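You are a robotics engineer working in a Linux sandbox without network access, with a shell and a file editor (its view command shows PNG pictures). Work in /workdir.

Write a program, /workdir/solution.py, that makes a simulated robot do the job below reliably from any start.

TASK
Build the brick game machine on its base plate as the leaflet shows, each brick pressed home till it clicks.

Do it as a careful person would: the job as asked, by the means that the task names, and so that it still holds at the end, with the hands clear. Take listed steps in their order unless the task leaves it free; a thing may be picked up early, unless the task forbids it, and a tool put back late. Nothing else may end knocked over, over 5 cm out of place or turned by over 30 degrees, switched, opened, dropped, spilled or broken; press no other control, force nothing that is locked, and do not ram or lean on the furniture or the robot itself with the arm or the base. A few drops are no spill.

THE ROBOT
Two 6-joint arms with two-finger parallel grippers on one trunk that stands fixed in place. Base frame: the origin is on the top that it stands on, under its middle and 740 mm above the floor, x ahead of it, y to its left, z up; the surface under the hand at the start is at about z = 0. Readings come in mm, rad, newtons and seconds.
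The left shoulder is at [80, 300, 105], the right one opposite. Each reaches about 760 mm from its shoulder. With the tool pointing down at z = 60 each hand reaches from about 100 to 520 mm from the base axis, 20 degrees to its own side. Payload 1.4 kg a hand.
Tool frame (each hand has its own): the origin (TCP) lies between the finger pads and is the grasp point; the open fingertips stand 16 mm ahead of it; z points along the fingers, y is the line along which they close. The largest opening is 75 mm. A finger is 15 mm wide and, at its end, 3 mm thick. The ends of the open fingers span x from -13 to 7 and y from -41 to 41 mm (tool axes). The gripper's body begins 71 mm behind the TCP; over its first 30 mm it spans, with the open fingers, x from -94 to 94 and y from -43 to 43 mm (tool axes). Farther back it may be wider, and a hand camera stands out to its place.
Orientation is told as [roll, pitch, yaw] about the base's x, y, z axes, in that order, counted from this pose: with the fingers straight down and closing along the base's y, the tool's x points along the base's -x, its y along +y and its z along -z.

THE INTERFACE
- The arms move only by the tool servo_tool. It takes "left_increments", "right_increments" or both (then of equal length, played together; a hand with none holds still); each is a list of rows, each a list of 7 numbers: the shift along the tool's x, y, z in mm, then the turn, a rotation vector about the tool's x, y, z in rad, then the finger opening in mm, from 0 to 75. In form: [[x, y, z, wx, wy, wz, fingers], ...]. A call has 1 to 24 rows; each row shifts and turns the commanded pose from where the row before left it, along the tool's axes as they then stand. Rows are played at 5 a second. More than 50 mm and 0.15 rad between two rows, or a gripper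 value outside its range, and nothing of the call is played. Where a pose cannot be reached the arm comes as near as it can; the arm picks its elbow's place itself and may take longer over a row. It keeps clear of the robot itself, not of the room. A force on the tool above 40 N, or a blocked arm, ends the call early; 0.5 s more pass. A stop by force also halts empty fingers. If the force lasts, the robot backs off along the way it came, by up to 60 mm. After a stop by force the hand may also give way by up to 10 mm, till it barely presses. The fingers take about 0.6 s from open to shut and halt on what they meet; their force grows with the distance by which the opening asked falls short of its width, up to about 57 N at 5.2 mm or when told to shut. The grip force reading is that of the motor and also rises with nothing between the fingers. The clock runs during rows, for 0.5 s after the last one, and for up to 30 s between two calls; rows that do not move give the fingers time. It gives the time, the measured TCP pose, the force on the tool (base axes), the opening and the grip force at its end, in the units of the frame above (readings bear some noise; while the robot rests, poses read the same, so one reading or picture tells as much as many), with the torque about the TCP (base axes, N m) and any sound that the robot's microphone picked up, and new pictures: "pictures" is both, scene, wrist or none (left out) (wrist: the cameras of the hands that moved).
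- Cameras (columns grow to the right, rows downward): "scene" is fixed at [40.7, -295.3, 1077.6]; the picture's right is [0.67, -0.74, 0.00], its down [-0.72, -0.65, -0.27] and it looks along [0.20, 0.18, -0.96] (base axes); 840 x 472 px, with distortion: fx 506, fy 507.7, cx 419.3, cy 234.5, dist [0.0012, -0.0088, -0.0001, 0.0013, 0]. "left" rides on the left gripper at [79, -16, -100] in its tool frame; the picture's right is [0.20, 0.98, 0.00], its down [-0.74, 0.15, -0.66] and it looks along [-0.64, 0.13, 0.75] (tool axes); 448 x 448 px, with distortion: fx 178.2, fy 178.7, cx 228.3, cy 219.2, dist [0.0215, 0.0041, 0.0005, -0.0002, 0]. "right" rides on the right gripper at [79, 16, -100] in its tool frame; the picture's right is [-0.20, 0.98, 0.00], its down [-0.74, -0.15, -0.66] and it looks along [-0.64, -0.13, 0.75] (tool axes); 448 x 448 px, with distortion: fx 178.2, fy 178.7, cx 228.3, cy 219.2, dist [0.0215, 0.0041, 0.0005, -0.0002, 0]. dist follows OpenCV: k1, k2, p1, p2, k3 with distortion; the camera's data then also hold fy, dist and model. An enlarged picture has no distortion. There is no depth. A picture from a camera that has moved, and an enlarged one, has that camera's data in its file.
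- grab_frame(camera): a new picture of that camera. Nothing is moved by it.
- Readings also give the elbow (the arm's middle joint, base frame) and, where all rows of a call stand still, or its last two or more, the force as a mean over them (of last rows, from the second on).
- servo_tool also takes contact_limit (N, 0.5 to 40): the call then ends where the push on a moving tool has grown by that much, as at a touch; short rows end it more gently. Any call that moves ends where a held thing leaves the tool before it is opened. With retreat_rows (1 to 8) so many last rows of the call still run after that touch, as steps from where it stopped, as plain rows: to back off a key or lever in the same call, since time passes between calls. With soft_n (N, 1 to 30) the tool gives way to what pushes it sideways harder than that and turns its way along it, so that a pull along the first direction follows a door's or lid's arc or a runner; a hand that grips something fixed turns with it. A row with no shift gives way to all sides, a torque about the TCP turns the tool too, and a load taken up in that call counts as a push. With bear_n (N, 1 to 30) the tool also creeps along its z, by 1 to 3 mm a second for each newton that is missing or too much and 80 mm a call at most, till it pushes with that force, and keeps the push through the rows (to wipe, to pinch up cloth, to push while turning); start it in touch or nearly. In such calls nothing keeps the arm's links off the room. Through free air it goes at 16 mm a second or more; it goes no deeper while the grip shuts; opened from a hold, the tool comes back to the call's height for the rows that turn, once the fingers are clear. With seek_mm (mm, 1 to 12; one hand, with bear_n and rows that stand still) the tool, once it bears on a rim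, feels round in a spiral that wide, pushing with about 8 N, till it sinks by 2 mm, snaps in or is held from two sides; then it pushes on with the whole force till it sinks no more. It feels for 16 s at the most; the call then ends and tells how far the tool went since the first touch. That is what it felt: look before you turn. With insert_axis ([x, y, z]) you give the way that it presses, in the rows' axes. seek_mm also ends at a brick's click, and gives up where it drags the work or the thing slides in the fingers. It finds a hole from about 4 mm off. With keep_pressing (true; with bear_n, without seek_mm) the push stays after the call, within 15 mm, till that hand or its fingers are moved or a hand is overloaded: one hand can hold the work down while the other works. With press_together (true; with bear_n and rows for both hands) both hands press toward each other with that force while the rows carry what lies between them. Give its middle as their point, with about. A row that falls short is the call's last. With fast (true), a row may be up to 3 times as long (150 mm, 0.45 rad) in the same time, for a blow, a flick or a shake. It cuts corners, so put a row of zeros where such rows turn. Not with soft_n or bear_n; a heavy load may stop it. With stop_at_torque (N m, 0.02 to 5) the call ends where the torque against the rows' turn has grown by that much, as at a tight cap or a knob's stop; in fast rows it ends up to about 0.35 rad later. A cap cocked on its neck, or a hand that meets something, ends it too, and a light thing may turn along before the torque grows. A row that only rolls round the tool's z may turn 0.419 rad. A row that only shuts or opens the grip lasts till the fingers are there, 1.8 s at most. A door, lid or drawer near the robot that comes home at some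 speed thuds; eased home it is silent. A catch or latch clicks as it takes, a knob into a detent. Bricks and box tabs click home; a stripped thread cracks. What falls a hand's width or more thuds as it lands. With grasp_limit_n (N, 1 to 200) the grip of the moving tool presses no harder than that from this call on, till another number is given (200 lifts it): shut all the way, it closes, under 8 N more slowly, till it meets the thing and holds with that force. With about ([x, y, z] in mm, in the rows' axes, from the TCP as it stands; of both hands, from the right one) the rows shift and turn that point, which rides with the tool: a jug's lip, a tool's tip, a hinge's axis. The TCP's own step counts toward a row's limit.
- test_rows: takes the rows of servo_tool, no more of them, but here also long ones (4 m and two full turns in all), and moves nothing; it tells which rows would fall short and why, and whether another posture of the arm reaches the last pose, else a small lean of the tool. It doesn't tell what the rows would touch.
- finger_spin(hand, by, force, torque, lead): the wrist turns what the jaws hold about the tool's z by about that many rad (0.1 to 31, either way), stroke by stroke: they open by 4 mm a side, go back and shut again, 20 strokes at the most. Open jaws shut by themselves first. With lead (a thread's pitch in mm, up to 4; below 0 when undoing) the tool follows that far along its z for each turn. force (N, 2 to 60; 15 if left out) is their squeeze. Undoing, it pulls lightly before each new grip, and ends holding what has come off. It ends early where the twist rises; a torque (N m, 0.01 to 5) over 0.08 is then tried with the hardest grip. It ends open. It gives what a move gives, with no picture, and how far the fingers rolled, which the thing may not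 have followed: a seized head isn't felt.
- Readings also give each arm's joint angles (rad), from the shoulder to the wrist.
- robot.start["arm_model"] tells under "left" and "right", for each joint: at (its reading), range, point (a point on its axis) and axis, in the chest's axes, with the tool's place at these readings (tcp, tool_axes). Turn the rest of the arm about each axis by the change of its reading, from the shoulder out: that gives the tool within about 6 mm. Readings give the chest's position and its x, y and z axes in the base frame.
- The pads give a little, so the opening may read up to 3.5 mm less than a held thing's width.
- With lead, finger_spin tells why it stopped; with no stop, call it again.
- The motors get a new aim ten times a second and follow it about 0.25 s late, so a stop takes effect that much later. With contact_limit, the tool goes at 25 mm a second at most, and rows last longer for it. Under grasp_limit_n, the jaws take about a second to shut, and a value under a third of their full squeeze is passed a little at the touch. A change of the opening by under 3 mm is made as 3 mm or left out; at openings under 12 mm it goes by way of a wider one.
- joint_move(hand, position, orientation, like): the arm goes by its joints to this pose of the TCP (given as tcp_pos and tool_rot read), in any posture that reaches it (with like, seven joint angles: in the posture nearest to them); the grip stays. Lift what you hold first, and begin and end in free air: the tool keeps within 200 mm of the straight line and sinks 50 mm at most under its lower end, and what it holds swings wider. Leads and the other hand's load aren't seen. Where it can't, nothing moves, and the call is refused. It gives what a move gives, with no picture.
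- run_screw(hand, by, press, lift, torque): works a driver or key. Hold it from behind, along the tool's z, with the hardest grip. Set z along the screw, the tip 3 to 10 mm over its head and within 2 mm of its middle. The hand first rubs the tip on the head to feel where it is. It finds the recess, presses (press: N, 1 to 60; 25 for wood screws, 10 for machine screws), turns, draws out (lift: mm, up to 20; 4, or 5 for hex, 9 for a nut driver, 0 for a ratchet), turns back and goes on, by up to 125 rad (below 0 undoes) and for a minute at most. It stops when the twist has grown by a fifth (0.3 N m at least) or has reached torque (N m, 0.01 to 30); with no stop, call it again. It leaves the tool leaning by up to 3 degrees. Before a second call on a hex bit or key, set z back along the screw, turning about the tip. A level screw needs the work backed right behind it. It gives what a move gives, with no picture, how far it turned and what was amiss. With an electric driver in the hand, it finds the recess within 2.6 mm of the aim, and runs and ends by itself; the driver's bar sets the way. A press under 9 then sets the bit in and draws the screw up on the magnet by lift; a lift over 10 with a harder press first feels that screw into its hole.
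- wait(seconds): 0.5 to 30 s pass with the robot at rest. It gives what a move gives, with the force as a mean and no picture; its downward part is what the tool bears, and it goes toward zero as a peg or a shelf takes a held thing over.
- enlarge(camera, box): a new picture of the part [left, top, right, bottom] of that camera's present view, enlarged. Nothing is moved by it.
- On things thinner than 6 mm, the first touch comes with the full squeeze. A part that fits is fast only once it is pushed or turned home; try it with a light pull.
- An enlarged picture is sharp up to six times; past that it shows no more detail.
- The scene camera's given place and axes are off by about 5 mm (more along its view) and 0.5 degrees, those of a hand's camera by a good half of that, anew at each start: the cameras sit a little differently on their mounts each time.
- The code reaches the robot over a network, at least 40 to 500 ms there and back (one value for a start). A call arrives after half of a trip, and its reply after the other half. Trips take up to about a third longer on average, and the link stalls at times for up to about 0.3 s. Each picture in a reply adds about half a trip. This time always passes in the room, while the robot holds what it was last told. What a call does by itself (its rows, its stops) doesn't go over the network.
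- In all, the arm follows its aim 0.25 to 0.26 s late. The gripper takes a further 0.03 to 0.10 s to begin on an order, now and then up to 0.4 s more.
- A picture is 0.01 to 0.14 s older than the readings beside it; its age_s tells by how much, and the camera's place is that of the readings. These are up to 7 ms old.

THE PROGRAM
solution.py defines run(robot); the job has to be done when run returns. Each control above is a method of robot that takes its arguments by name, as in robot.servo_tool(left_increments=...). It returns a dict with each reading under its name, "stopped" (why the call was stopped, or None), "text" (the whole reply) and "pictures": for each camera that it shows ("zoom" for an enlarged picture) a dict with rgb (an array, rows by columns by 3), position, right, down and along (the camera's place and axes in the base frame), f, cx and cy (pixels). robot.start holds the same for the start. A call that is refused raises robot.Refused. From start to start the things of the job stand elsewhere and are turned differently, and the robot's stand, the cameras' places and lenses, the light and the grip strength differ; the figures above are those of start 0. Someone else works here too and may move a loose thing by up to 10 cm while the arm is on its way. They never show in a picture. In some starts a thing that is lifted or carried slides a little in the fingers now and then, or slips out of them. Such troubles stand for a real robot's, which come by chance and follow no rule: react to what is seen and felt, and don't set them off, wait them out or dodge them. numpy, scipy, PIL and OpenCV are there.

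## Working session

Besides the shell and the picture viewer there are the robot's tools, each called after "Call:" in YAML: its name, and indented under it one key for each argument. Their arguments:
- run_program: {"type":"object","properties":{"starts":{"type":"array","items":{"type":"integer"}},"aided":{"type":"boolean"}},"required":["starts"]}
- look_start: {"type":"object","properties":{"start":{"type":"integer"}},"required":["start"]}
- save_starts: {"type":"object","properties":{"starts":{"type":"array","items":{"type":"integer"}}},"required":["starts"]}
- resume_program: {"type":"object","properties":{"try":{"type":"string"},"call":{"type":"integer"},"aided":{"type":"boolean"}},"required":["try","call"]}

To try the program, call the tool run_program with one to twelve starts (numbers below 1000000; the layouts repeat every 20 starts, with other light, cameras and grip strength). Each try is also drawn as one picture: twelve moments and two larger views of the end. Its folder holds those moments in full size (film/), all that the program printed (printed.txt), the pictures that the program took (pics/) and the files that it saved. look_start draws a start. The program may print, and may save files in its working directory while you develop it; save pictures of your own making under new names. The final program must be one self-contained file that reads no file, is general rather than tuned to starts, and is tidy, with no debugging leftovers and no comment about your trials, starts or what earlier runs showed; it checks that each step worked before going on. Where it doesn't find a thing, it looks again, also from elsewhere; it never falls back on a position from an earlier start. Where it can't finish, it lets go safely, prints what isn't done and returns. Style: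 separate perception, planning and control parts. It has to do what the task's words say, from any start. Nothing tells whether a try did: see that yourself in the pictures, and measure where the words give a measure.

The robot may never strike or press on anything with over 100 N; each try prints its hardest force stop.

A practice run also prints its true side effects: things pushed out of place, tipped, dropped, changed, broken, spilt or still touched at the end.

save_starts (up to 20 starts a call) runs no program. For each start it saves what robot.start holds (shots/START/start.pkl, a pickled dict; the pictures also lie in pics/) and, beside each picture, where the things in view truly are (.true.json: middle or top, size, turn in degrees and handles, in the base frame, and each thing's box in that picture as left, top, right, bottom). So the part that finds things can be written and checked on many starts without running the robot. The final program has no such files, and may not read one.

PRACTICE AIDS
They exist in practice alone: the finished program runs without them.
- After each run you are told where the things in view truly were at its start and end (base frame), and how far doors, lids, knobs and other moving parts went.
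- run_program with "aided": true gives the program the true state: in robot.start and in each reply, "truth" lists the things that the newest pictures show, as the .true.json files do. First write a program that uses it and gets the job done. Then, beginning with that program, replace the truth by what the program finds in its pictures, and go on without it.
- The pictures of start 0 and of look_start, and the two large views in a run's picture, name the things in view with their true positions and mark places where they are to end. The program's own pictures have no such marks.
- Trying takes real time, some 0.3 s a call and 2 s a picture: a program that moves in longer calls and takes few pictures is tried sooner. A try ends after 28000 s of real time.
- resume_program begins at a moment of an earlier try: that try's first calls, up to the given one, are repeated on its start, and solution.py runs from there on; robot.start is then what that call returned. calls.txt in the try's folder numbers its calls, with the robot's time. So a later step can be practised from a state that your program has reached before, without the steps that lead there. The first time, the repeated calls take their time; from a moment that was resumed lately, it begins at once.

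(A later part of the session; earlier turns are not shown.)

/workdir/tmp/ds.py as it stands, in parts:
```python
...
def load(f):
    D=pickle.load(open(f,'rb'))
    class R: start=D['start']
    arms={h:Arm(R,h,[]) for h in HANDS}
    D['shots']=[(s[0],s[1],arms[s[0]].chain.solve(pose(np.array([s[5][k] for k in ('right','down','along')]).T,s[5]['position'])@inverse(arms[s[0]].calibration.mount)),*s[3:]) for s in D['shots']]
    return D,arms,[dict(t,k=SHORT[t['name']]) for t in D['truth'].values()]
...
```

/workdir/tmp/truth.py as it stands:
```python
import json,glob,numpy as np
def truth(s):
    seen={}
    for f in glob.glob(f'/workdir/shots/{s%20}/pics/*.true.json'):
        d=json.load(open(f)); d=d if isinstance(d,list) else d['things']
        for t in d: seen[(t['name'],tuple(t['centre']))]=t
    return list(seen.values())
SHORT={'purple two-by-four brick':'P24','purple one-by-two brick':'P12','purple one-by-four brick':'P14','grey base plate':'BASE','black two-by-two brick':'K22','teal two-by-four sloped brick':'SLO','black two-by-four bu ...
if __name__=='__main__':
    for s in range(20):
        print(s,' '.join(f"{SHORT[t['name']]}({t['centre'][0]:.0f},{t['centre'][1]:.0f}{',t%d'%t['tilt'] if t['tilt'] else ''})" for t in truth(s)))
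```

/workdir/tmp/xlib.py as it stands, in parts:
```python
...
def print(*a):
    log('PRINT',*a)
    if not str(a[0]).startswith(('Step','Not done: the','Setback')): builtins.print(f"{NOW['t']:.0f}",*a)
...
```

```bash
cd /workdir && cat src/33_world.py src/35_find.py
```

```text
# =============================================================================
# What is known of the table
# =============================================================================

def block(frame, low, high):
    """A box as its middle's pose and its half sizes."""
    low, high = np.array(low, float), np.array(high, float)
    return frame @ shift((low + high) / 2), (high - low) / 2


def solids(blocks):
    return [Solid(box(-half, half)).moved(frame) for frame, half in blocks]


@dataclass
class Rest:
    """A way to lie on a level top."""
    frame: np.ndarray  # with the thing's centre at the origin
    height: float      # of the centre
    headings: list     # turns about the vertical in which it looks different
    rarity: float


class Shape:
    """Joined parts: a single piece, or the model as far as it is built."""

    def __init__(self, parts):
        self.parts, self.kind = parts, parts[0].kind
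        self.outline = Outline.of_parts(parts)
        self.extremes = np.concatenate([apply(part.frame, part.kind.extremes) for part in parts])
        self.extremes = self.extremes[ConvexHull(self.extremes).vertices]
        self.centre = (self.extremes.min(0) + self.extremes.max(0)) / 2
        self.screens = [Solid(part.kind.extremes).moved(part.frame) for part in parts[-8:]]
        self.blocks, self.lumps = [], []
        stud = np.r_[ring(10) * STUD_RADIUS, ring(10) * STUD_RADIUS + STUD_HEIGHT * Z]
        for part in parts:
            corners, studs, radius = part.kind.solid.corners, part.kind.studs, STUD_RADIUS * (X + Y)
            self.blocks += [block(part.frame, corners.min(0), corners.max(0)),
                            block(part.frame, studs.min(0) - radius, studs.max(0) + radius + STUD_HEIGHT * Z)]
            self.lumps += [apply(part.frame, lump) for lump in (corners, *(studs[:, None] + stud))]
        self.rests = [self._rest(ORIGIN, self.kind.symmetry if len(parts) == 1 else 1, 0)]
        if self.kind is not BASE_PLATE:
            self.rests.append(self._rest(np.pi * X, self.kind.symmetry, 0.12))
        self.all_rests = list(self.rests)
        if self.kind.height == BRICK_HEIGHT:
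            sides = [self._rest(np.pi / 2 * side, 1, 0.04) for side in (X, Y, -X, -Y, 1.5 * X)]
            self.rests += sides[:{1: 5, 2: 2}.get(self.kind.symmetry, 1)]
            self.all_rests += sides[:4]

    def plus(self, part):
        return model_shape(tuple(each for each in LEAFLET if each in self.parts or each is part))

    def minus(self, parts):
        return model_shape(tuple(each for each in self.parts if each not in parts))

    def uncovered(self):
        """The parts on the base plate of which a stud shows."""
        return [part for part in self.parts[1:]
                if norm(apply(part.frame, part.kind.studs)[:, None] - self.outline.studs).min() < 1]

    def _rest(self, tipping, symmetry, rarity):
        frame = turn(tipping) @ shift(-self.centre)
        headings = np.linspace(0, 2 * np.pi / symmetry, {1: 28, 2: 14, 4: 12}.get(symmetry, 1), endpoint=False)
        return Rest(frame, -apply(frame, self.extremes)[:, 2].min(), headings, rarity)


@functools.cache
def piece_shape(kind):
    return Shape((Part(kind, pose()),))


def lookalikes(kind):
    """The shapes of all pieces that have this kind's colour."""
    return [piece_shape(other) for other in KIT if other.colour == kind.colour]


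@functools.cache
def model_shape(parts):
    return Shape(parts)


@dataclass(eq=False)
class Thing:
    shape: Shape
    frame: np.ndarray
    score: float = 0.0
    seen_closely: bool = False

    @property
    def kind(self):
        return self.shape.kind

    @property
    def centre(self):
        return apply(self.frame, self.shape.centre)

    @property
    def extremes(self):
        return apply(self.frame, self.shape.extremes)

    @property
    def footprint(self):
        return cv2.convexHull(np.float32(self.extremes[:, :2]))

    @property
    def blocks(self):
        return [(self.frame @ frame, half) for frame, half in self.shape.blocks]

    def coincides(self, other, reach):
        """Whether the two are likely one and the same, or cannot both be there."""
        overlap, _ = cv2.intersectConvexConvex(self.footprint, other.footprint)
        if overlap > 0.4 * min(cv2.contourArea(self.footprint), cv2.contourArea(other.footprint)):
            return True
        return self.kind.look == other.kind.look and norm((self.centre - other.centre)[:2]) < reach


@dataclass
class Board:
    """The board that the work lies on; its sides run along the table's."""
    low: np.ndarray
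    high: np.ndarray

    def inside(self, points):
        """How far within its edges the points lie."""
        return np.minimum(points[..., :2] - self.low, self.high - points[..., :2]).min(-1)

    def height(self, points):
        return BOARD_HEIGHT * (self.inside(points) > 0)

    def before_leaflet(self, point):
        """Below 0 for a point where the leaflet stands."""
        return max(self.high[0] + 25 - point[0], abs(point[1] - (self.low[1] + self.high[1]) / 2) - 330)

    def supports(self, point):
        """Height and lean of what may bear a piece near this point: board, table or the board's edge."""
        depths = np.r_[point[:2] - self.low, self.high - point[:2]]
        options = [(BOARD_HEIGHT, ORIGIN)] * int(depths.min() > -15) + [(0.0, ORIGIN)] * int(depths.min() < 10)
        for depth, axis in zip(depths, (-Y, X, Y, -X)):
            if depth < 15 and depths.min() > -45:
                options += [(0.6 * BOARD_HEIGHT, axis * angle) for angle in (0.2, 0.38)]
        return options


@dataclass
class World:
    board: Board = None
    model: Thing = None
    pieces: list = field(default_factory=list)

    @property
    def things(self):
        return self.pieces + [self.model] * (self.model is not None)

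    def renew(self, pieces):
        """Newly seen pieces take the place of those known there."""
        self.pieces = [old for old in self.pieces if not any(new.coincides(old, 35) for new in pieces)] + pieces


# =============================================================================
# Perception: finding the board and the things on the table
# =============================================================================

def chroma(picture):
    """Logarithms of brightness, of red over green and of blue over green."""
    red, green, blue = np.log(picture.smooth + 8).transpose(2, 0, 1)
    return green, red - green, blue - green


def morph(mask, operation, width):
    if width > 25:
        small = cv2.resize(np.float32(mask), None, fx=0.5, fy=0.5, interpolation=cv2.INTER_AREA) > 0.4
        return cv2.resize(np.float32(morph(small, operation, width / 2)), mask.shape[::-1]) > 0.5
    disc = cv2.getStructuringElement(cv2.MORPH_ELLIPSE, (max(3, int(width) | 1),) * 2)
    return cv2.morphologyEx(mask.astype(np.uint8), operation, disc) > 0


def colour_masks(picture, hidden, scale):
    """Where each colour shows. Neutral pieces stand out from table and board by their shade or their studs."""
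    light, red, blue = chroma(picture)
    tint = red + 0.52 * blue - 0.045
    tint -= np.median(np.append(tint[np.abs(tint) < 0.14], 0))
    yellow = (blue < -0.62) & (red < 0.75)
    rosy = (tint > 0.13) & ~morph(yellow, cv2.MORPH_DILATE, 2 * scale)
    purple = morph(morph(rosy & (blue > 0.45 * red), cv2.MORPH_OPEN, 3), cv2.MORPH_DILATE, 30 * scale)
    purple &= rosy & ((red < 0.75) | (blue > 0.45 * red))
    masks = {"purple": purple, "red": rosy & ~purple, "teal": (tint < -0.13) & (red < 0.05), "yellow": yellow}
    masks = {colour: morph(morph(mask, cv2.MORPH_OPEN, 3), cv2.MORPH_CLOSE, 6 * scale) for colour, mask in masks.items()}
    vivid = np.any(list(masks.values()), 0)
    rough = cv2.morphologyEx(light, cv2.MORPH_GRADIENT, np.ones((max(3, int(2 * scale)),) * 2)) > 0.16
    bright = light > np.percentile(light, 50)
    dimness = np.median(light[bright]) - light
    cool = red - blue < np.percentile((red - blue)[bright], 85) - 0.22
    free = ~morph(vivid, cv2.MORPH_DILATE, 4 * scale) & ~hidden
    for colour, shade in (("black", dimness > 1.05), ("white", False), ("grey", cool & (dimness > 0.2))):
        solid = morph(morph((rough | shade) & free, cv2.MORPH_CLOSE, 12 * scale), cv2.MORPH_OPEN, 8 * scale)
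        masks[colour] = morph(solid, cv2.MORPH_ERODE, 2 * scale) & ~vivid
    masks["grey"] = morph(morph(masks["grey"], cv2.MORPH_CLOSE, 20 * scale), cv2.MORPH_OPEN, 14 * scale)
    return masks


def find_board(pictures, cell=3.0):
    """The place of the board's rectangle where the colour turns warmest across its edges."""
    corner = np.array([0.0, -900.0])
    grid = np.moveaxis(np.mgrid[0:700 / cell, 0:1800 / cell], 0, -1) * cell + corner
    grid = np.dstack([grid, np.full(grid.shape[:2], BOARD_HEIGHT)])
    votes = np.zeros(grid.shape[:2], np.float32)
    for picture in pictures:
        light, red, blue = chroma(picture)
        plain = (light > np.median(light) - 0.4) & (np.abs(red + 0.52 * blue) < 0.2) & (blue > -0.55)
        pixels = picture.project(apply(inverse(picture.frame), grid))
        weight = np.float32(picture.contains(pixels) & (sample(np.float32(plain), pixels) > 0.5))
        warmth = sample(red - blue, pixels) * weight
        votes += warmth - weight * cv2.blur(warmth, (11, 11)) / (cv2.blur(weight, (11, 11)) + 1e-6)
    shape = np.pad(np.ones(np.round(BOARD_SIZE / cell).astype(int), np.float32), 6)
    match = cv2.matchTemplate(votes, shape - cv2.blur(shape, (11, 11)), cv2.TM_CCORR)
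    low = corner + (np.array(np.unravel_index(match.argmax(), match.shape)) + 5.5) * cell
    return Board(low, low + BOARD_SIZE)


class Finder:
    """Finds things in a picture: patches of colour suggest poses, and the edges decide among them."""

    def __init__(self, picture, board, obstacles=()):
        self.picture, self.board, self.to_camera = picture, board, inverse(picture.frame)
        coarse = np.moveaxis(np.mgrid[2:picture.size[1]:4, 2:picture.size[0]:4][::-1], 0, -1)
        ground = apply(self.to_camera, picture.on_level(coarse.reshape(-1, 2), 0))
        screens = picture.screens + [solid.moved(self.to_camera) for solid in obstacles]
        shadows = [solid.blocks(ground, ORIGIN, 2) for solid in screens]
        self.screens = [solid for solid, shadow in zip(screens, shadows) if shadow.any()]
        hidden = np.any(shadows, 0) | (norm(ground) > 700)
        self.hidden = cv2.resize(np.uint8(hidden).reshape(coarse.shape[:2]), picture.size) > 0
        self.masks = colour_masks(picture, self.hidden, self.scale(picture.on_level(picture.size / 2, BOARD_HEIGHT)))

    def scale(self, point):
        return self.picture.f / np.clip(apply(self.to_camera, point)[2], 60, 600)

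    def pixels(self, frame, points):
        return self.picture.project(apply(self.to_camera @ frame, points))

    def silhouette(self, thing, margin=0):
        image = np.zeros(self.hidden.shape, np.uint8)
        for corners in thing.shape.lumps:
            cv2.fillConvexPoly(image, cv2.convexHull(np.int32(self.pixels(thing.frame, corners) * 4)), 1, shift=2)
        return morph(image, cv2.MORPH_DILATE, 2 * margin * self.scale(thing.centre)) if margin else image > 0

    def mask(self, shape):
        return np.any([self.masks[part.kind.colour] for part in shape.parts], 0) & ~self.hidden

    def find(self, shapes, about=None):
        """All things of these shapes, which share their colours; about limits the heading."""
        left, found = self.mask(shapes[0]), []
        while True:
            count, labels, stats, _ = cv2.connectedComponentsWithStats(np.uint8(morph(left, cv2.MORPH_OPEN, 5)))
            if count == 1:
                return found
            index = 1 + stats[1:, cv2.CC_STAT_AREA].argmax()
            patch = labels == index
            thing = self._identify(shapes, patch, about)
            if thing and self.silhouette(thing).sum() < 0.7 * patch.sum():
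                thing = self._identify(shapes, patch & self.silhouette(thing, 5), about) or thing
                thing.score -= 0.15 * self._cut_off(patch)
            if thing is None:
                left &= ~patch
            else:
                found.append(thing)
                left &= ~self.silhouette(thing, 2.5)

    def _cut_off(self, patch):
        return np.pad(self.hidden[1:-1, 1:-1], 1, constant_values=True)[morph(patch, cv2.MORPH_DILATE, 3)].any()

    def _guesses(self, shapes, middle, about):
        """Ways that a thing may rest with its centre at the pixel."""
        for shape in shapes:
            supports = self.board.supports(self.picture.on_level(middle, 15)) if self.board else [(BOARD_HEIGHT, ORIGIN)]
            for rest, (level, lean) in itertools.product(shape.rests, supports):
                place = shift(self.picture.on_level(middle, level + rest.height)) @ turn(lean)
                for angle in rest.headings if about is None else about + np.arange(-0.7, 0.75, 0.1):
                    yield shape, rest, level, place @ turn(Z * angle) @ rest.frame

    def _ranked(self, shapes, patch, middle, about):
        """The guesses, each slid to where it covers the patch best; the best of each sort comes first."""
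        shrink = min(1.0, 28 / np.sqrt(patch.sum()))
        left, top, width, height = cv2.boundingRect(np.uint8(patch))
        border = 30 if self._cut_off(patch) else 7
        origin = np.array([left, top]) * shrink - border
        worth = cv2.warpAffine(np.float32(np.where(patch, 1, self.hidden - 1.0)), np.c_[np.eye(2) * shrink, -origin],
                               (int(width * shrink) + 2 * border, int(height * shrink) + 2 * border))
        best = {}
        for shape, rest, level, frame in self._guesses(shapes, middle, about):
            hull = cv2.convexHull(np.float32(self.pixels(frame, shape.extremes) * shrink))[:, 0]
            size = np.ptp(hull, axis=0).astype(int)[::-1] + 2
            if (size > worth.shape).any():
                continue
            stencil = cv2.fillConvexPoly(np.zeros(size, np.float32), np.int32((hull - hull.min(0)) * 4), 1, shift=2)
            _, gain, _, at = cv2.minMaxLoc(cv2.matchTemplate(worth, stencil, cv2.TM_CCORR))
            centre = apply(frame, shape.centre)
            slid = self.picture.on_level(middle + (at + origin - hull.min(0)) / shrink, centre[2])
            sort = shape, id(rest), level, rest.headings[-1] > 4 and frame[1, 0] + frame[1, 2] > 0
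            if gain > best.get(sort, (0,))[0]:
                best[sort] = gain, shape, rest, level, shift(slid - centre) @ frame
        ranked = sorted(best.values(), key=lambda entry: -entry[0] * (1 - entry[2].rarity))
        return [entry[1:] for entry in ranked[:8] if entry[0] > 0.75 * ranked[0][0]]

    def _identify(self, shapes, patch, about):
        spots = self.picture.on_level(np.argwhere(patch)[:, ::-1], 15)
        areas = apply(self.to_camera, spots)[:, 2] ** 3 / self.picture.f ** 2 / self.picture.frame[2, 3]
        place = areas @ spots / areas.sum()
        if not 110 < areas.sum() < 60000 or place[0] < 0 or self.board and self.board.before_leaflet(place) < 0:
            return None
        things = []
        for shape, rest, level, frame in self._ranked(shapes, patch, self.pixels(pose(), place), about):
            tilt = 0.05 if self.board is None else 0.12 if 0 < level < BOARD_HEIGHT else 0.012
            covariance = spread([3, 3, 2 if self.board else 12], [tilt, tilt, 0.1], shape.centre, frame[:3, :3].T)
            fit = Fitter(self.picture, shape.outline, self.screens).fit(self.to_camera @ frame, covariance, 2)
            thing = Thing(shape, self.picture.frame @ fit.frame)
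            inside, around = self.silhouette(thing), self.silhouette(thing, 5)
            overlap = (inside & patch).sum() / max(1, ((inside | patch & around) & ~self.hidden).sum())
            in_view = self.picture.contains(self.pixels(thing.frame, shape.extremes)).mean()
            in_view *= 1 - (around & self.hidden).sum() / max(1, around.sum())
            off_rest = norm((thing.frame - frame)[2] @ np.c_[np.eye(4, 3) * 0.5 / (tilt + 0.05), [*shape.centre / 5, 1 / 5]])
            if rest.rarity == 0:
                studs = 0.15 * ((fit.score if fit.rim_score is None else fit.rim_score) - 0.7)
            else:
                studs = 0 if fit.rim_score is None else 0.3 * (min(fit.rim_score, 0.6) - 0.3)
            thing.score = (overlap + fit.score) / 2 + studs - rest.rarity - 0.04 * off_rest ** 2 * bool(self.board)
            thing.notes = overlap, fit.score, fit.rim_score, in_view, level
            if overlap > 0.45 and fit.score > 0.3 and self._shade_suits(shape.kind.colour, inside, around):
                things.append((thing, 1 - in_view))
        thing, unseen = max(things, key=lambda entry: entry[0].score - 0.1 * entry[1], default=(None, 0))
        if thing:
            thing.score -= unseen * (0.3 if thing.kind is BASE_PLATE else 0.7)
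        return thing

    def _shade_suits(self, colour, inside, around):
        light = self.picture.smooth[..., 1]
        return colour != "white" or np.percentile(light[inside], 75) > 0.75 * np.median(light[around & ~inside])
```

```bash
cd /workdir && cat src/30_edges.py; cat tmp/sub.py tmp/off.py tmp/lg.sh tmp/lp.sh
```

```text
# =============================================================================
# Perception: fitting brick models to the edges in a picture
# =============================================================================

EDGE, SMOOTH, RIM, STUD_FOOT = range(4)
DIRECTIONS = 16


def camera_frame(data):
    return pose(rot(rotvec(np.array([data["right"], data["down"], data["along"]]).T)), data["position"])


class Picture:
    """An enlarged picture with its camera's pose and the solids, in the camera's axes, that screen its view."""

    def __init__(self, data, frame, screens=()):
        self.frame, self.screens = frame, list(screens)
        self.rgb = np.ascontiguousarray(data["rgb"])
        self.f = data["f"]
        self.centre = np.array([data["cx"], data["cy"]])
        self.size = np.array(self.rgb.shape[1::-1])
        self.smooth = cv2.GaussianBlur(self.rgb.astype(np.float32), (0, 0), 0.8)
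        self.slopes = [cv2.Sobel(self.smooth, -1, *order, scale=1 / 8) for order in ((1, 0), (0, 1))]
        self.grain = max(0.25, float(np.median(norm(self.slopes[0][::3, ::3]))))
        self._edge_maps = {}

    def halved(self):
        cx, cy = (self.centre - 0.5) / 2
        small = cv2.resize(self.rgb, None, fx=0.5, fy=0.5, interpolation=cv2.INTER_AREA)
        return Picture({"rgb": small, "f": self.f / 2, "cx": cx, "cy": cy}, self.frame, self.screens)

    def project(self, points):
        """Pixels of points given in the camera's axes."""
        return points[..., :2] / np.maximum(points[..., 2:], 1.0) * self.f + self.centre

    def rays(self, pixels):
        flat = (np.asarray(pixels, float) - self.centre) / self.f
        return np.concatenate([flat, np.ones_like(flat[..., :1])], -1)

    def on_level(self, pixels, height):
        """Where the rays of the pixels meet a level plane of the base frame."""
        rays = self.rays(pixels) @ self.frame[:3, :3].T
        return self.frame[:3, 3] + rays * (height - self.frame[2, 3]) / np.minimum(rays[..., 2:], -1e-3)

    def contains(self, pixels, margin=2):
        return ((pixels >= margin) & (pixels <= self.size - 1 - margin)).all(-1)

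    def motion(self, frame, points):
        """Pixels of a body's points, and how they change with a twist of the body."""
        seen = apply(frame, points)
        by_shift = np.zeros((len(points), 2, 3))
        by_shift[:, 0, 0] = by_shift[:, 1, 1] = 1
        by_shift[:, :, 2] = -seen[:, :2] / seen[:, 2:]
        by_shift = by_shift @ frame[:3, :3] * (self.f / seen[:, 2])[:, None, None]
        return self.project(seen), np.concatenate([by_shift, np.cross(points[:, None], by_shift)], 2)

    def sureness(self, slope, colour):
        """From 0 to 1: how clearly a slope of colour stands out from grain and shading."""
        level = 2.2 * self.grain + 0.012 * colour.mean(-1)
        return slope ** 2 / (slope ** 2 + level ** 2)

    def edge_maps(self, blur):
        """Nearness of edges: a map for each direction of brightening, then for each line direction."""
        if blur not in self._edge_maps:
            dx, dy = self.slopes
            angle = 0.5 * np.arctan2(2 * (dx * dy).sum(2), (dx * dx - dy * dy).sum(2))
            across = dx * np.cos(angle)[..., None] + dy * np.sin(angle)[..., None]
            slope = norm(across)
            rows, columns = np.indices(slope.shape, np.float32)
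            crest = np.ones(slope.shape, bool)
            for side in (-1, 1):
                crest &= slope >= cv2.remap(slope, columns + side * np.cos(angle), rows + side * np.sin(angle),
                                            cv2.INTER_LINEAR)
            weight = crest * self.sureness(slope, self.smooth) ** 2
            angle = angle + np.float32(np.pi) * (across.sum(2) < 0)
            maps = []
            for index in range(DIRECTIONS):
                agreement = np.clip(1.5 - np.abs(wrap(angle * (DIRECTIONS / 2 / np.pi) - index, DIRECTIONS)), 0, 1)
                maps.append(cv2.GaussianBlur(weight * agreement, (0, 0), blur) * blur * 2.5)
            maps = np.array(maps)
            maps = np.minimum(np.r_[maps, maps[:DIRECTIONS // 2] + maps[DIRECTIONS // 2:]], 1)
            maps[:, [0, -1]] = maps[:, :, [0, -1]] = 0
            self._edge_maps[blur] = maps
        return self._edge_maps[blur]


@dataclass(eq=False)
class View:
    """What a hand camera took, with the arm's state at that time."""
    data: dict
    calibration: Calibration
    q: np.ndarray
    push: np.ndarray
    opening: float

    @property
    def camera(self):
        return self.calibration.tool(self.q, self.push) @ self.calibration.mount

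    def picture(self):
        fingers = [solid.moved(inverse(self.calibration.mount)) for solid in finger_solids(self.opening)]
        return Picture(self.data, self.camera, fingers)


def sample(image, pixels):
    pixels = pixels.astype(np.float32)
    return cv2.remap(image, pixels[..., 0], pixels[..., 1], cv2.INTER_CUBIC, borderMode=cv2.BORDER_REPLICATE)


class Outline:
    """Points along the edges and stud rims of joined bodies; seams within one colour are left out."""

    def __init__(self, solids, colours, studs=np.zeros((0, 3))):
        self.solids = solids
        self.studs = studs[np.min([solid.distance(studs + Z) for solid in solids], 0) > 0]
        rows = []
        for solid, colour in zip(solids, colours):
            rows += self._edges(solid, [other for other, c in zip(solids, colours) if c == colour and other is not solid])
        for stud, outward in itertools.product(self.studs, ring(12)):
            along = np.cross(Z, outward)
            rows.append([*stud + outward * HOLE_RADIUS + STUD_HEIGHT * Z, *along, *Z, *Z, RIM])
            rows.append([*stud + outward * STUD_RADIUS, *along, *outward, *Z, STUD_FOOT])
        rows = np.array(rows)
        self.points, self.along, self.face_a, self.face_b = np.split(rows[:, :12], 4, 1)
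        self.sort = rows[:, 12].astype(int)

    @classmethod
    def of_parts(cls, parts):
        return cls([part.kind.solid.moved(part.frame) for part in parts], [part.kind.colour for part in parts],
                   np.concatenate([apply(part.frame, part.kind.studs) for part in parts]))

    @classmethod
    def of_fingertips(cls, opening):
        outline = cls(finger_solids(opening, 1), ["black", "black"])
        outline.sort[:] = SMOOTH
        return outline

    @staticmethod
    def _edges(solid, alike):
        on_face = np.abs(solid.corners @ solid.planes[:, :3].T + solid.planes[:, 3]) < 1e-3
        for i, j in itertools.combinations(range(len(solid.corners)), 2):
            faces = solid.planes[on_face[i] & on_face[j], :3]
            if len(faces) < 2:
                continue
            span = solid.corners[j] - solid.corners[i]
            count = max(1, round(norm(span) / 2.2))
            points = solid.corners[i] + np.outer((np.arange(count) + 0.5) / count, span)
            for other in alike:
                points = points[other.distance(points) > 0.5]
            for point in points:
                yield [*point, *unit(span), *faces[0], *faces[1], SMOOTH if faces[0] @ faces[1] > 0.9 else EDGE]

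    def visible(self, frame, screens=()):
        """Indices of the points in sight; the frame and the screening solids are in the camera's axes."""
        eye = inverse(frame)[:3, 3]
        view = unit(eye - self.points)
        a, b = (view * self.face_a).sum(1), (view * self.face_b).sum(1)
        facing = np.choose(self.sort, [np.maximum(a, b) > 0.04, a * b < 0, a > 0.35, (a > 0.2) & (b > 0.2)])
        index = np.flatnonzero(facing)
        for solid in self.solids:
            index = index[~solid.blocks(self.points[index], eye, -0.05)]
        for solid in screens:
            index = index[~solid.blocks(apply(frame, self.points[index]), ORIGIN, 1.0)]
        offset = self.points[index, None] - self.studs
        ray = view[index, None]
        rise = np.where(np.abs(ray[..., 2]) < 1e-6, 1e-6, ray[..., 2])
        ends = np.sort([-offset[..., 2] / rise, (STUD_HEIGHT - 0.3 - offset[..., 2]) / rise], 0)
        nearest = -(offset * ray)[..., :2].sum(2) / np.maximum((ray[..., :2] ** 2).sum(2), 1e-9)
        nearest = np.clip(nearest, np.maximum(ends[0], 1.0), ends[1])
        behind_stud = (ends[1] > 1.0) & (norm((offset + nearest[..., None] * ray)[..., :2]) < STUD_RADIUS + 0.15)
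        return index[~behind_stud.any(1)]


@dataclass
class Fit:
    frame: np.ndarray        # the body in the camera's axes
    score: float             # share of its outline that lies on edges
    rim_score: float = None  # the same for the stud rims alone, where some are in sight


class Fitter:
    """Finds the pose of an outline in a picture, from a guess with given standard deviations."""

    def __init__(self, picture, outline, screens=()):
        self.picture, self.outline, self.screens = picture, outline, screens

    def _layout(self, frame, index=None):
        """Visible points: indices, pixels, pixel motion and normals (outward at the studs)."""
        if index is None:
            index = self.outline.visible(frame, self.screens)
            index = index[self.picture.contains(self.picture.project(apply(frame, self.outline.points[index])))]
        pixels, motion = self.picture.motion(frame, self.outline.points[index])
        along = unit(np.einsum("nij,nj->ni", motion[:, :, :3], self.outline.along[index]))
        return index, pixels, motion, along[:, ::-1] * [-1, 1]

    def search(self, frame, covariance, keep=3):
        """The best distinct poses among many drawn around the guess."""
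        index, pixels, motion, normals = self._layout(frame)
        if len(index) < 12:
            return [frame]
        random = np.random.default_rng(0)
        chosen = random.permutation(len(index))[:220]
        pixels, motion, normals = pixels[chosen], motion[chosen], normals[chosen]
        layer = np.round(np.arctan2(normals[:, 1], normals[:, 0]) * DIRECTIONS / 2 / np.pi).astype(int) % DIRECTIONS
        layer = np.where(self.outline.sort[index[chosen]] >= RIM, layer, DIRECTIONS + layer % (DIRECTIONS // 2))
        root = np.linalg.cholesky(covariance)
        _, reach, axes = np.linalg.svd((motion @ root).reshape(-1, 6) / np.sqrt(len(pixels)), full_matrices=False)
        root = root @ axes.T
        effect = (motion @ root).astype(np.float32)
        width, height = self.picture.size
        maps = self.picture.edge_maps(2.0).ravel()

        def merit(draws):
            single = draws.astype(np.float32)
            u = np.clip(single @ effect[:, 0].T + np.float32(pixels[:, 0] + 0.5), 0, width - 1).astype(np.int32)
            v = np.clip(single @ effect[:, 1].T + np.float32(pixels[:, 1] + 0.5), 0, height - 1).astype(np.int32)
            return maps[(layer * height + v) * width + u].mean(1) - 0.004 * (draws ** 2).sum(1)

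        count = int(np.clip(np.prod(1 + reach / 1.5) * 6, 300, 12000))
        draws = np.r_[np.zeros((1, 6)), random.normal(size=(count, 6)) * np.where(reach > 2, 1.2, 0.5)]
        merits = merit(draws)
        best = np.argsort(-merits)[:24]
        draws, merits = draws[best], merits[best]
        for step in (3, 2.5, 2, 1.5, 1.2, 1, 0.7, 0.5):
            trials = draws[:, None] + random.normal(size=(len(draws), 24, 6)) * np.minimum(0.6 * step / reach, 0.6)
            trials[:, 0] = draws
            results = merit(trials.reshape(-1, 6)).reshape(len(draws), -1)
            draws, merits = trials[np.arange(len(draws)), results.argmax(1)], results.max(1)
        distinct = []
        for draw in draws[np.argsort(-merits)]:
            if all(norm((draw - other) * reach) > 3 for other in distinct):
                distinct.append(draw)
        return [twisted(frame, root @ draw) for draw in distinct[:keep]]

    def _crossings(self, index, pixels, normals, reach):
        """Edges that cross the normals: for each its point's number, its offset and its sureness."""
        steps = np.arange(-reach, reach + 0.01, 0.5)
        line = pixels[:, None] + normals[:, None] * steps[:, None]
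        dx, dy = (sample(image, line) for image in self.picture.slopes)
        nx, ny = normals.T[..., None, None]
        across = dx * nx + dy * ny
        slope, aslant = norm(across), norm(dx * ny - dy * nx)
        wrong_way = (self.outline.sort[index] >= RIM)[:, None] & (across.sum(2) < 0)
        weight = self.picture.sureness(slope, sample(self.picture.smooth, line)) ** 2 * ~wrong_way
        weight *= np.exp(-(aslant / (0.6 * slope + 1e-6)) ** 2)
        owner, step = np.nonzero((slope[:, 1:-1] > slope[:, :-2]) & (slope[:, 1:-1] >= slope[:, 2:]))
        before, peak, after = (slope[owner, step + k] for k in range(3))
        offset = steps[step + 1] + 0.25 * (after - before) / (2 * peak - before - after)
        return owner, offset, weight[owner, step + 1]

    def refine(self, frame, guess, covariance):
        stiffness = np.linalg.inv(covariance)
        for widths in ((2.0, 1.6, 1.3, 1.0), (1.0, 0.8, 0.6, 0.6, 0.5, 0.5, 0.5)):
            index, pixels, motion, normals = self._layout(frame)
            if len(index) < 12:
                return Fit(frame, 0.0)
            owner, offset, sureness = self._crossings(index, pixels, normals, round(3 * widths[0]))
            effect = np.einsum("ni,nij->nj", normals, motion)[owner]
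            strayed, twist = twist_between(guess, frame), np.zeros(6)
            for width in widths:
                weight = sureness * np.exp(-0.5 * ((offset - effect @ twist) / width) ** 2)
                weight /= np.bincount(owner, weight, len(index))[owner] + 0.2
                information = effect.T @ (effect * weight[:, None]) / width ** 2
                twist = np.linalg.solve(information + stiffness,
                                        effect.T @ (weight * offset) / width ** 2 - stiffness @ strayed)
            frame = twisted(frame, twist)
        match = np.zeros(len(index))
        np.maximum.at(match, owner, np.sqrt(sureness) * np.exp(-0.5 * ((offset - effect @ twist) / 0.7) ** 2))
        rims = self.outline.sort[index] == RIM
        return Fit(frame, match.mean(), match[rims].mean() if rims.sum() > 5 else None)

    def fit(self, guess, covariance, keep=3):
        """Searches in a smaller picture first where the guess may be off by many pixels."""
        scale = self.picture.f / max(guess[2, 3], 1)
        if scale > 2.2 and scale * np.sqrt(covariance[0, 0] + covariance[1, 1]) > 9:
            coarse = Fitter(self.picture.halved, self.outline, self.screens)
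            starts = [coarse.refine(start, guess, covariance).frame for start in coarse.search(guess, covariance, keep)]
        else:
            starts = self.search(guess, covariance, keep)
        best = max((self.refine(start, guess, covariance) for start in starts), key=lambda fit: fit.score)
        return self.refine(best.frame, guess, covariance)


def spread(shifts, turns, about=ORIGIN, axes=np.eye(3)):
    """Covariance of a twist from standard deviations of shifts and of turns about a point, along the axes."""
    lever = np.kron(np.eye(2), axes)
    lever[:3, 3:] = np.cross(about, axes.T).T
    return lever @ np.diag(np.r_[np.ones(3) * shifts, np.ones(3) * turns] ** 2) @ lever.T
def sub(f,*ps):
    s=open(f).read()
    for a,b in zip(ps[::2],ps[1::2]):
        if isinstance(a,tuple):
            i=s.index(a[0]);j=s.index(a[1],i) if a[1] else len(s);s=s[:i]+b+s[j:]
        else:
            assert a in s,a;s=s.replace(a,b)
    open(f,'w').write(s)
exec(open('/workdir/tmp/show.py').read().split("if __name__")[0])
class Fake:
    Refused=KeyError
    def __init__(s,start): s.start=start
def job_at(r,call=None):
    R=rec(r);j=Job(Fake(R['start']));ks=sorted(R['snaps']);k=ks[0] if call is None else max(c for c in ks if c<=call);S=R['snaps'][k]
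    for a,d in zip(j.arms,S['arms']):
        d=dict(d);a.calibration.mount=d.pop('mount');a.calibration.offsets=d.pop('offsets');a.__dict__.update(d)
    w=j.world;w.board=Board(S['board'],S['board']+BOARD_SIZE);w.model=Thing(model_shape(LEAFLET[:S['model'][1]]),S['model'][0])
    w.pieces=[Thing(piece_shape(KN[n]),f,.8) for n,f in S['pieces']]
    j.R=R
    return j
def desc(t): return f"{t.kind.name} {t.centre.round()} y{np.degrees(heading(t.frame)):.0f} t{np.degrees(np.arccos(np.clip(t.frame[2,2],-1,1))):.0f} s{t.score:.2f}"
# lg.sh RUN_START PART : log lines of that part
f=$(ls -d runs/${1%_*}*_start${1#*_} | tail -1)/dev.txt
awk -v p="#$2 " '/PICK/{on=index($0,p)>0} on' $f | sed -e 's/  */ /g' -e 's/\[ /[/g' -e 's/ miss//' | cut -c1-${3:-150}
# lp.sh RUN_START PART : pick line + last landing look + pushes
sh tmp/lg.sh $1 $2 400 | awk '/ land /{l=$0;next} /found|grasp err|appro|PRINT Step/{next} {if(l!=""){print l;l=""} print}' | sed -e 's/^\[[0-9]* //' -e 's/ W \[[^]]*\]//' -e 's/ d-\?[0-9.]*$//' -e "s/ | \['/ /;s/', '/ /;s/'\]//" -e 's/PICK #[0-9]* [a-z0-9 ]*/PICK /' | cut -c1-${3:-110}
```

```bash
cd /workdir && cp -r src tmp/src_031 && for r in 224 234 236; do echo == $r; f=$(ls -d runs/031*_start$r)/dev.txt; grep -E "PICK|SHORT|PRINT|STOPPED" $f | tail -24 | sed -e 's/  */ /g' | cut -c1-170; done; cat tmp/t41.py; cat tmp/t38.py
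```

```text
== 224
[775 c530 v131] SHORT ["right hand out of reach, approached as far as the arm can: row 19 (row 19: the arm would meet the robot's body; short by 7.0 mm and 0.07 rad)"] ['
[776 c531 v131] PRINT Setback: the right arm fell short of its aim
[780 c535 v131] PICK #6 purple 1x2 brick [ 158. -308. 16.] y60 t0 s0.98 right cost 135.9 facing 3 pitch 0.15 studs True skew 0.00 None
[794 c537 v131] SHORT ["right hand out of reach, approached as far as the arm can: row 20 (row 20: the arm would meet the robot's body; short by 19.0 mm and 0.14 rad)"] [
[795 c538 v131] PRINT Setback: the right arm fell short of its aim
[795 c538 v131] PICK #6 purple 1x2 brick [ 158. -308. 16.] y60 t0 s0.98 right cost 140.6 facing 0 pitch 0.52 studs False skew 0.00 [130. 80. 0.]
[810 c540 v131] SHORT ["right hand out of reach, approached as far as the arm can: row 19 (row 19: the arm would meet the robot's body; short by 4.0 mm and 0.035 rad)"] [
[811 c541 v131] PRINT Setback: the right arm fell short of its aim
[814 c545 v131] PICK #6 purple 1x2 brick [ 158. -308. 16.] y60 t0 s0.98 right cost 263.9 facing 3 pitch 0.15 studs True skew 0.00 None
[830 c547 v131] SHORT ["right hand out of reach, approached as far as the arm can: row 21 (row 21: the arm would meet the robot's body; short by 16.0 mm and 0.122 rad)"] 
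[831 c548 v131] PRINT Setback: the right arm fell short of its aim
[834 c552 v131] PRINT Giving up: too many tries have failed
[838 c554 v131] PRINT Not done: the purple 1x2 brick of step 4 is not built in
[838 c554 v131] PRINT Not done: the purple 2x4 brick of step 5 is not built in
[838 c554 v131] PRINT Not done: the purple 2x4 brick of step 5 is not built in
[838 c554 v131] PRINT Not done: the teal sloped brick of step 6 is not built in
[838 c554 v131] PRINT Not done: the purple 1x4 brick of step 6 is not built in
[838 c554 v131] PRINT Not done: the black 2x4 plate of step 7 is not built in
[838 c554 v131] PRINT Not done: the white 1x2 plate of step 8 is not built in
[838 c554 v131] PRINT Not done: the red round brick of step 8 is not built in
[838 c554 v131] PRINT Not done: the teal 2x4 brick of step 9 is not built in
[838 c554 v131] PRINT Not done: the yellow 2x4 brick of step 10 is not built in
[838 c554 v131] PRINT Not done: the purple 1x4 brick of step 10 is not built in
[838 c554 v131] PRINT Not done: the purple 2x4 plate of step 11 is not built in
== 234
[956 c578 v165] PRINT Setback: the fingers did not come into line with the purple 1x2 brick
[962 c582 v165] PICK #6 purple 1x2 brick [308. -23. 21.] y0 t2 s0.92 right cost 10.1 facing 1 pitch -0.15 studs True skew 0.00 None
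[994 c607 v171] PRINT Setback: the fingers did not come into line with the purple 1x2 brick
[1000 c611 v171] PICK #6 purple 1x2 brick [309. -24. 21.] y0 t2 s0.92 left cost 13.1 facing 3 pitch -0.35 studs False skew 0.00 [310. -20. 9.]
[1064 c647 v178] PICK #6 purple 1x2 brick [312. -19. 22.] y61 t1 s0.93 right cost 5.7 facing 3 pitch -0.15 studs True skew 0.00 None
[1158 c711 v196] PRINT Step 4: the purple 1x2 brick is on
[1158 c711 v196] PICK #7 purple 2x4 brick [478. -15. 18.] y118 t1 s0.93 right cost 3.6 facing 3 pitch -0.45 studs False skew 0.00 None
[1249 c774 v212] PRINT Step 5: the purple 2x4 brick is on
[1249 c774 v212] PICK #8 purple 2x4 brick [468. 85. 18.] y143 t1 s0.94 right cost 8.0 facing 3 pitch -0.60 studs False skew 0.00 None
[1338 c837 v228] PRINT Step 5: the purple 2x4 brick is on
[1338 c837 v228] PICK #9 teal sloped brick [ 443. -553. 19.] y99 t1 s0.91 right cost 10.5 facing 3 pitch -0.17 studs False skew 0.00 [310. 0. 9.]
[1378 c860 v232] PICK #9 teal sloped brick [309. 2. 21.] y60 t0 s0.95 right cost 2.6 facing 1 pitch -0.15 studs False skew 0.00 None
[1475 c927 v251] PRINT Step 6: the teal sloped brick is on
[1475 c927 v251] PICK #10 purple 1x4 brick [ 94. -519. 12.] y128 t1 s0.88 right cost 2.8 facing 1 pitch -0.15 studs False skew 0.00 None
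[1713 c1110 v320] PRINT Step 6: the purple 1x4 brick is on
[1950 c1212 v368] PICK #11 black 2x4 plate [ 475. -464. 11.] y164 t1 s0.75 right cost 5.8 facing 3 pitch -0.15 studs False skew 0.00 None
[2014 c1255 v383] PRINT Step 7: the black 2x4 plate is on
[2014 c1255 v383] PICK #12 white 1x2 plate [ 146. -291. 7.] y12 t1 s0.77 right cost 16.6 facing 3 pitch 0.35 studs False skew 0.35 [310. -20. 9.]
[2028 c1256 v383] SHORT ["right hand out of reach, approached as far as the arm can: row 9 (row 9: the arm would meet the robot's body; short by 16.0 mm and 0.07 rad)"] [
[2029 c1257 v383] PRINT Setback: the right arm fell short of its aim
[2029 c1257 v383] PICK #12 white 1x2 plate [ 146. -291. 7.] y12 t1 s0.77 right cost 17.3 facing 0 pitch 0.52 studs False skew 0.35 [310. -20. 9.]
[2044 c1260 v384] PRINT Setback: the white 1x2 plate does not lie as it was seen before
[2174 c1315 v407] PICK #12 white 1x2 plate [ 143. -292. 8.] y11 t1 s0.86 right cost 19.6 facing 0 pitch 0.52 studs False skew 0.35 [310. -20. 9.]
[2201 c1320 v408] PRINT LIMIT
== 236
[2097 c1392 v364] PRINT Setback: the right arm fell short of its aim
[2097 c1392 v364] PICK #16 purple 1x4 brick [ 158. -442. 10.] y-102 t90 s0.81 right cost 139.7 facing 1 pitch 0.87 studs False skew 0.00 [250. 120. 9.]
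[2110 c1397 v365] SHORT ["right hand out of reach, approached as far as the arm can: row 3 (row 3: the arm would meet the robot's body; short by 7.0 mm and 0.0 rad)"] ['p
[2111 c1398 v365] PRINT Setback: the right arm fell short of its aim
[2111 c1398 v365] PICK #16 purple 1x4 brick [ 158. -442. 10.] y-102 t90 s0.81 right cost 267.7 facing 1 pitch 0.87 studs False skew 0.00 [250. 120. 9.]
[2124 c1403 v366] SHORT ["right hand out of reach, approached as far as the arm can: row 3 (row 3: the arm would meet the robot's body; short by 5.0 mm and 0.0 rad)"] ['p
[2125 c1404 v366] PRINT Setback: the right arm fell short of its aim
[2125 c1404 v366] PICK #16 purple 1x4 brick [ 158. -443. 10.] y-102 t90 s0.81 right cost 523.7 facing 1 pitch 0.87 studs False skew 0.00 [250. 120. 9.]
[2138 c1409 v367] SHORT ["right hand out of reach, approached as far as the arm can: row 3 (row 3: the arm would meet the robot's body; short by 5.0 mm and 0.0 rad)"] ['p
[2139 c1410 v367] PRINT Setback: the right arm fell short of its aim
[2139 c1410 v367] PICK #16 purple 1x4 brick [ 157. -443. 10.] y-102 t90 s0.81 right cost 1035.7 facing 1 pitch 0.87 studs False skew 0.00 [250. 120. 9.]
[2153 c1415 v368] SHORT ["right hand out of reach, approached as far as the arm can: row 3 (row 3: the arm would meet the robot's body; short by 5.0 mm and 0.0 rad)"] ['p
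[2154 c1416 v368] PRINT Setback: the right arm fell short of its aim
[2154 c1416 v368] PICK #16 purple 1x4 brick [ 158. -443. 10.] y-102 t90 s0.81 right cost 2059.7 facing 1 pitch 0.87 studs False skew 0.00 [250. 120. 9.]
[2168 c1421 v369] SHORT ["right hand out of reach, approached as far as the arm can: row 3 (row 3: the arm would meet the robot's body; short by 6.0 mm and 0.0 rad)"] ['p
[2169 c1422 v369] PRINT Setback: the right arm fell short of its aim
[2169 c1422 v369] PICK #16 purple 1x4 brick [ 158. -443. 10.] y-102 t90 s0.81 right cost 4107.7 facing 1 pitch 0.87 studs False skew 0.00 [250. 120. 9.]
[2183 c1427 v370] SHORT ["right hand out of reach, approached as far as the arm can: row 3 (row 3: the arm would meet the robot's body; short by 5.0 mm and 0.0 rad)"] ['p
[2184 c1428 v370] PRINT Setback: the right arm fell short of its aim
[2184 c1428 v370] PICK #16 purple 1x4 brick [ 157. -443. 10.] y-102 t90 s0.81 right cost 8203.7 facing 1 pitch 0.87 studs False skew 0.00 [250. 120. 9.]
[2198 c1433 v371] SHORT ["right hand out of reach, approached as far as the arm can: row 3 (row 3: the arm would meet the robot's body; short by 6.0 mm and 0.0 rad)"] ['p
[2199 c1434 v371] PRINT Setback: the right arm fell short of its aim
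[2199 c1434 v371] PICK #16 purple 1x4 brick [ 158. -443. 10.] y-102 t90 s0.81 right cost 16395.7 facing 1 pitch 0.87 studs False skew 0.00 [250. 120. 9.]
[2208 c1435 v371] PRINT LIMIT
import sys;sys.path.insert(0,'tmp')
from truth import *
import pickle
for s in range(20):
    st=pickle.load(open(f'shots/{s}/start.pkl','rb'));o=[]
    for t in truth(s):
        x,y,z=t['centre']
        if t['name'].startswith('beige'):continue
        d=np.hypot(x-60,abs(y)-300);dp=np.hypot(max(abs(x-60)-38,0),max(abs(abs(y)-300)-102,0));d0=np.hypot(x,y)
        if d<150 or dp<75 or d0<150: o.append(f"{SHORT[t['name']]}({x:.0f},{y:.0f} y{t['yaw']:.0f} t{t['tilt']} dJ{d:.0f} dP{dp:.0f})")
    print(s,len(truth(s)),*o)
exec(open('/workdir/tmp/t36.py').read().split("if __name__")[0])
def one(c):
    (s,xy),n=c
    arms,w,p=case(s,xy)
    if s<100:w.model.frame=best_heading(arms,w)
    w.model.shape=model_shape(LEAFLET[:n]);later={x.kind for x in LEAFLET[n+1:]}
    w.pieces=[t for t in w.pieces if t is p or t.kind in later and t.kind is not p.kind];t0=time.time();o=f'{s} '
    for i in range(4):
        m=Planner(arms,w,LEAFLET[n],collections.Counter()).next_move()
        if m is None:o+='!!';break
        o+=f'{m.arm.hand[0]}{m.cost:.0f}/{norm(m.grasp.skew):.2f} '
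        if m.spot is None:break
        m.piece.frame=m.spot
    return o+f'{time.time()-t0:.0f}s'
print(*Pool(2).map(one,list(zip(CASES,(8,12,16,12,6,6))),1),sep='\n')
```

```bash
cd /workdir && ls runs | tail -22; ls runs/029*; ls tmp/x*.py; grep -l test_rows tmp/*.py; python3 - <<'E'
import pickle,glob
for f in glob.glob('runs/029*/tr.pkl'):
    d=pickle.load(open(f,'rb'));print(f,type(d),len(d))
    for x in (d if isinstance(d,list) else list(d.values())[0])[:6]:print(str(x)[:700])
E
cat tmp/t36.py | head -30
```

```text
027_start209
027_start211
027_start213
027_start217
028_start0
029_start0
029_start200
029_start217
030_start14
030_start4
031_start220
031_start222
031_start223
031_start224
031_start225
031_start226
031_start230
031_start231
031_start233
031_start234
031_start236
031_start237
runs/029_start0:
calls.txt
dev.txt
film.png
printed.txt
solution.py
tr.pkl

runs/029_start200:
calls.txt
dev.txt
film.png
printed.txt
solution.py
tr.pkl

runs/029_start217:
calls.txt
dev.txt
film.png
printed.txt
solution.py
tr.pkl
tmp/x.py
tmp/x0.py
tmp/xlib.py
runs/029_start0/tr.pkl <class 'tuple'> 2
exec(open('/workdir/tmp/t20.py').read().split("def one")[0]);KN={k.name:k for k in KIT}
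exec(open('/workdir/tmp/off.py').read().split('\n',1)[1])
def rec(r): return pickle.load(open(sorted(glob.glob(f'/workdir/runs/027_start{r}/rec.pkl'))[-1],'rb'))
def case(s,xy):
    if s>100: j=job_at(str(s));arms,w=j.arms,j.world
    else:
        class R: start=pickle.load(open(f'/workdir/shots/{s}/start.pkl','rb'))
        arms=[Arm(R,h,[]) for h in HANDS];w=world(s)
    return arms,w,min(w.pieces,key=lambda p:norm(p.centre[:2]-xy))
CASES=((10,(539,191)),(14,(150,-291)),(16,(154,-437)),(205,(179,297)),(200,(200,-288)),(4,(135,-310)))
if __name__=='__main__':
  for s,xy in CASES:
    arms,w,p=case(s,xy);print(s,desc(p),'board',w.board.low,'near',[desc(t) for t in w.things if t is not p and norm(t.centre-p.centre)<75])
    for a in arms:
        sp=Space(a,arms,w,[t for t in w.things if t is not p],2.)
        for dy in (0,-.3,.3):
          f=shift(p.centre)@turn(Z*dy)@shift(-p.centre)@p.frame;res=[]
          for g in moving_grasps(p.kind):
            T=f@g.tool
            if T[2,2]>-.3 or abs(T[2,1])>.6: continue
            q=a.calibration.solve(T);q2=a.calibration.solve(shift(42*Z)@T)
            if min(a.chain.slack(q),a.chain.slack(q2))<.0: continue
            res.append((round(min(sp.clearance(a.calibration.solve(shift(3*Z)@T),g.opening),sp.clearance(q,g.opening)+3),1),round(sp.own_clearance(q,g.opening)),round(sp.clearance(q2,g.opening)),round(min(a.chain.slack(q),a.chain.slack(q2)),2),g.facing,round(T[2,2],2),round(T[2,1],2)))
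          if res: print('  ',a.hand,dy,str(sorted(res)[-3:]).replace('np.float64','').replace('(','').replace('))',' |').replace(')',''))Traceback (most recent call last):
  File "<stdin>", line 4, in <module>
AttributeError: 'tuple' object has no attribute 'values'
```

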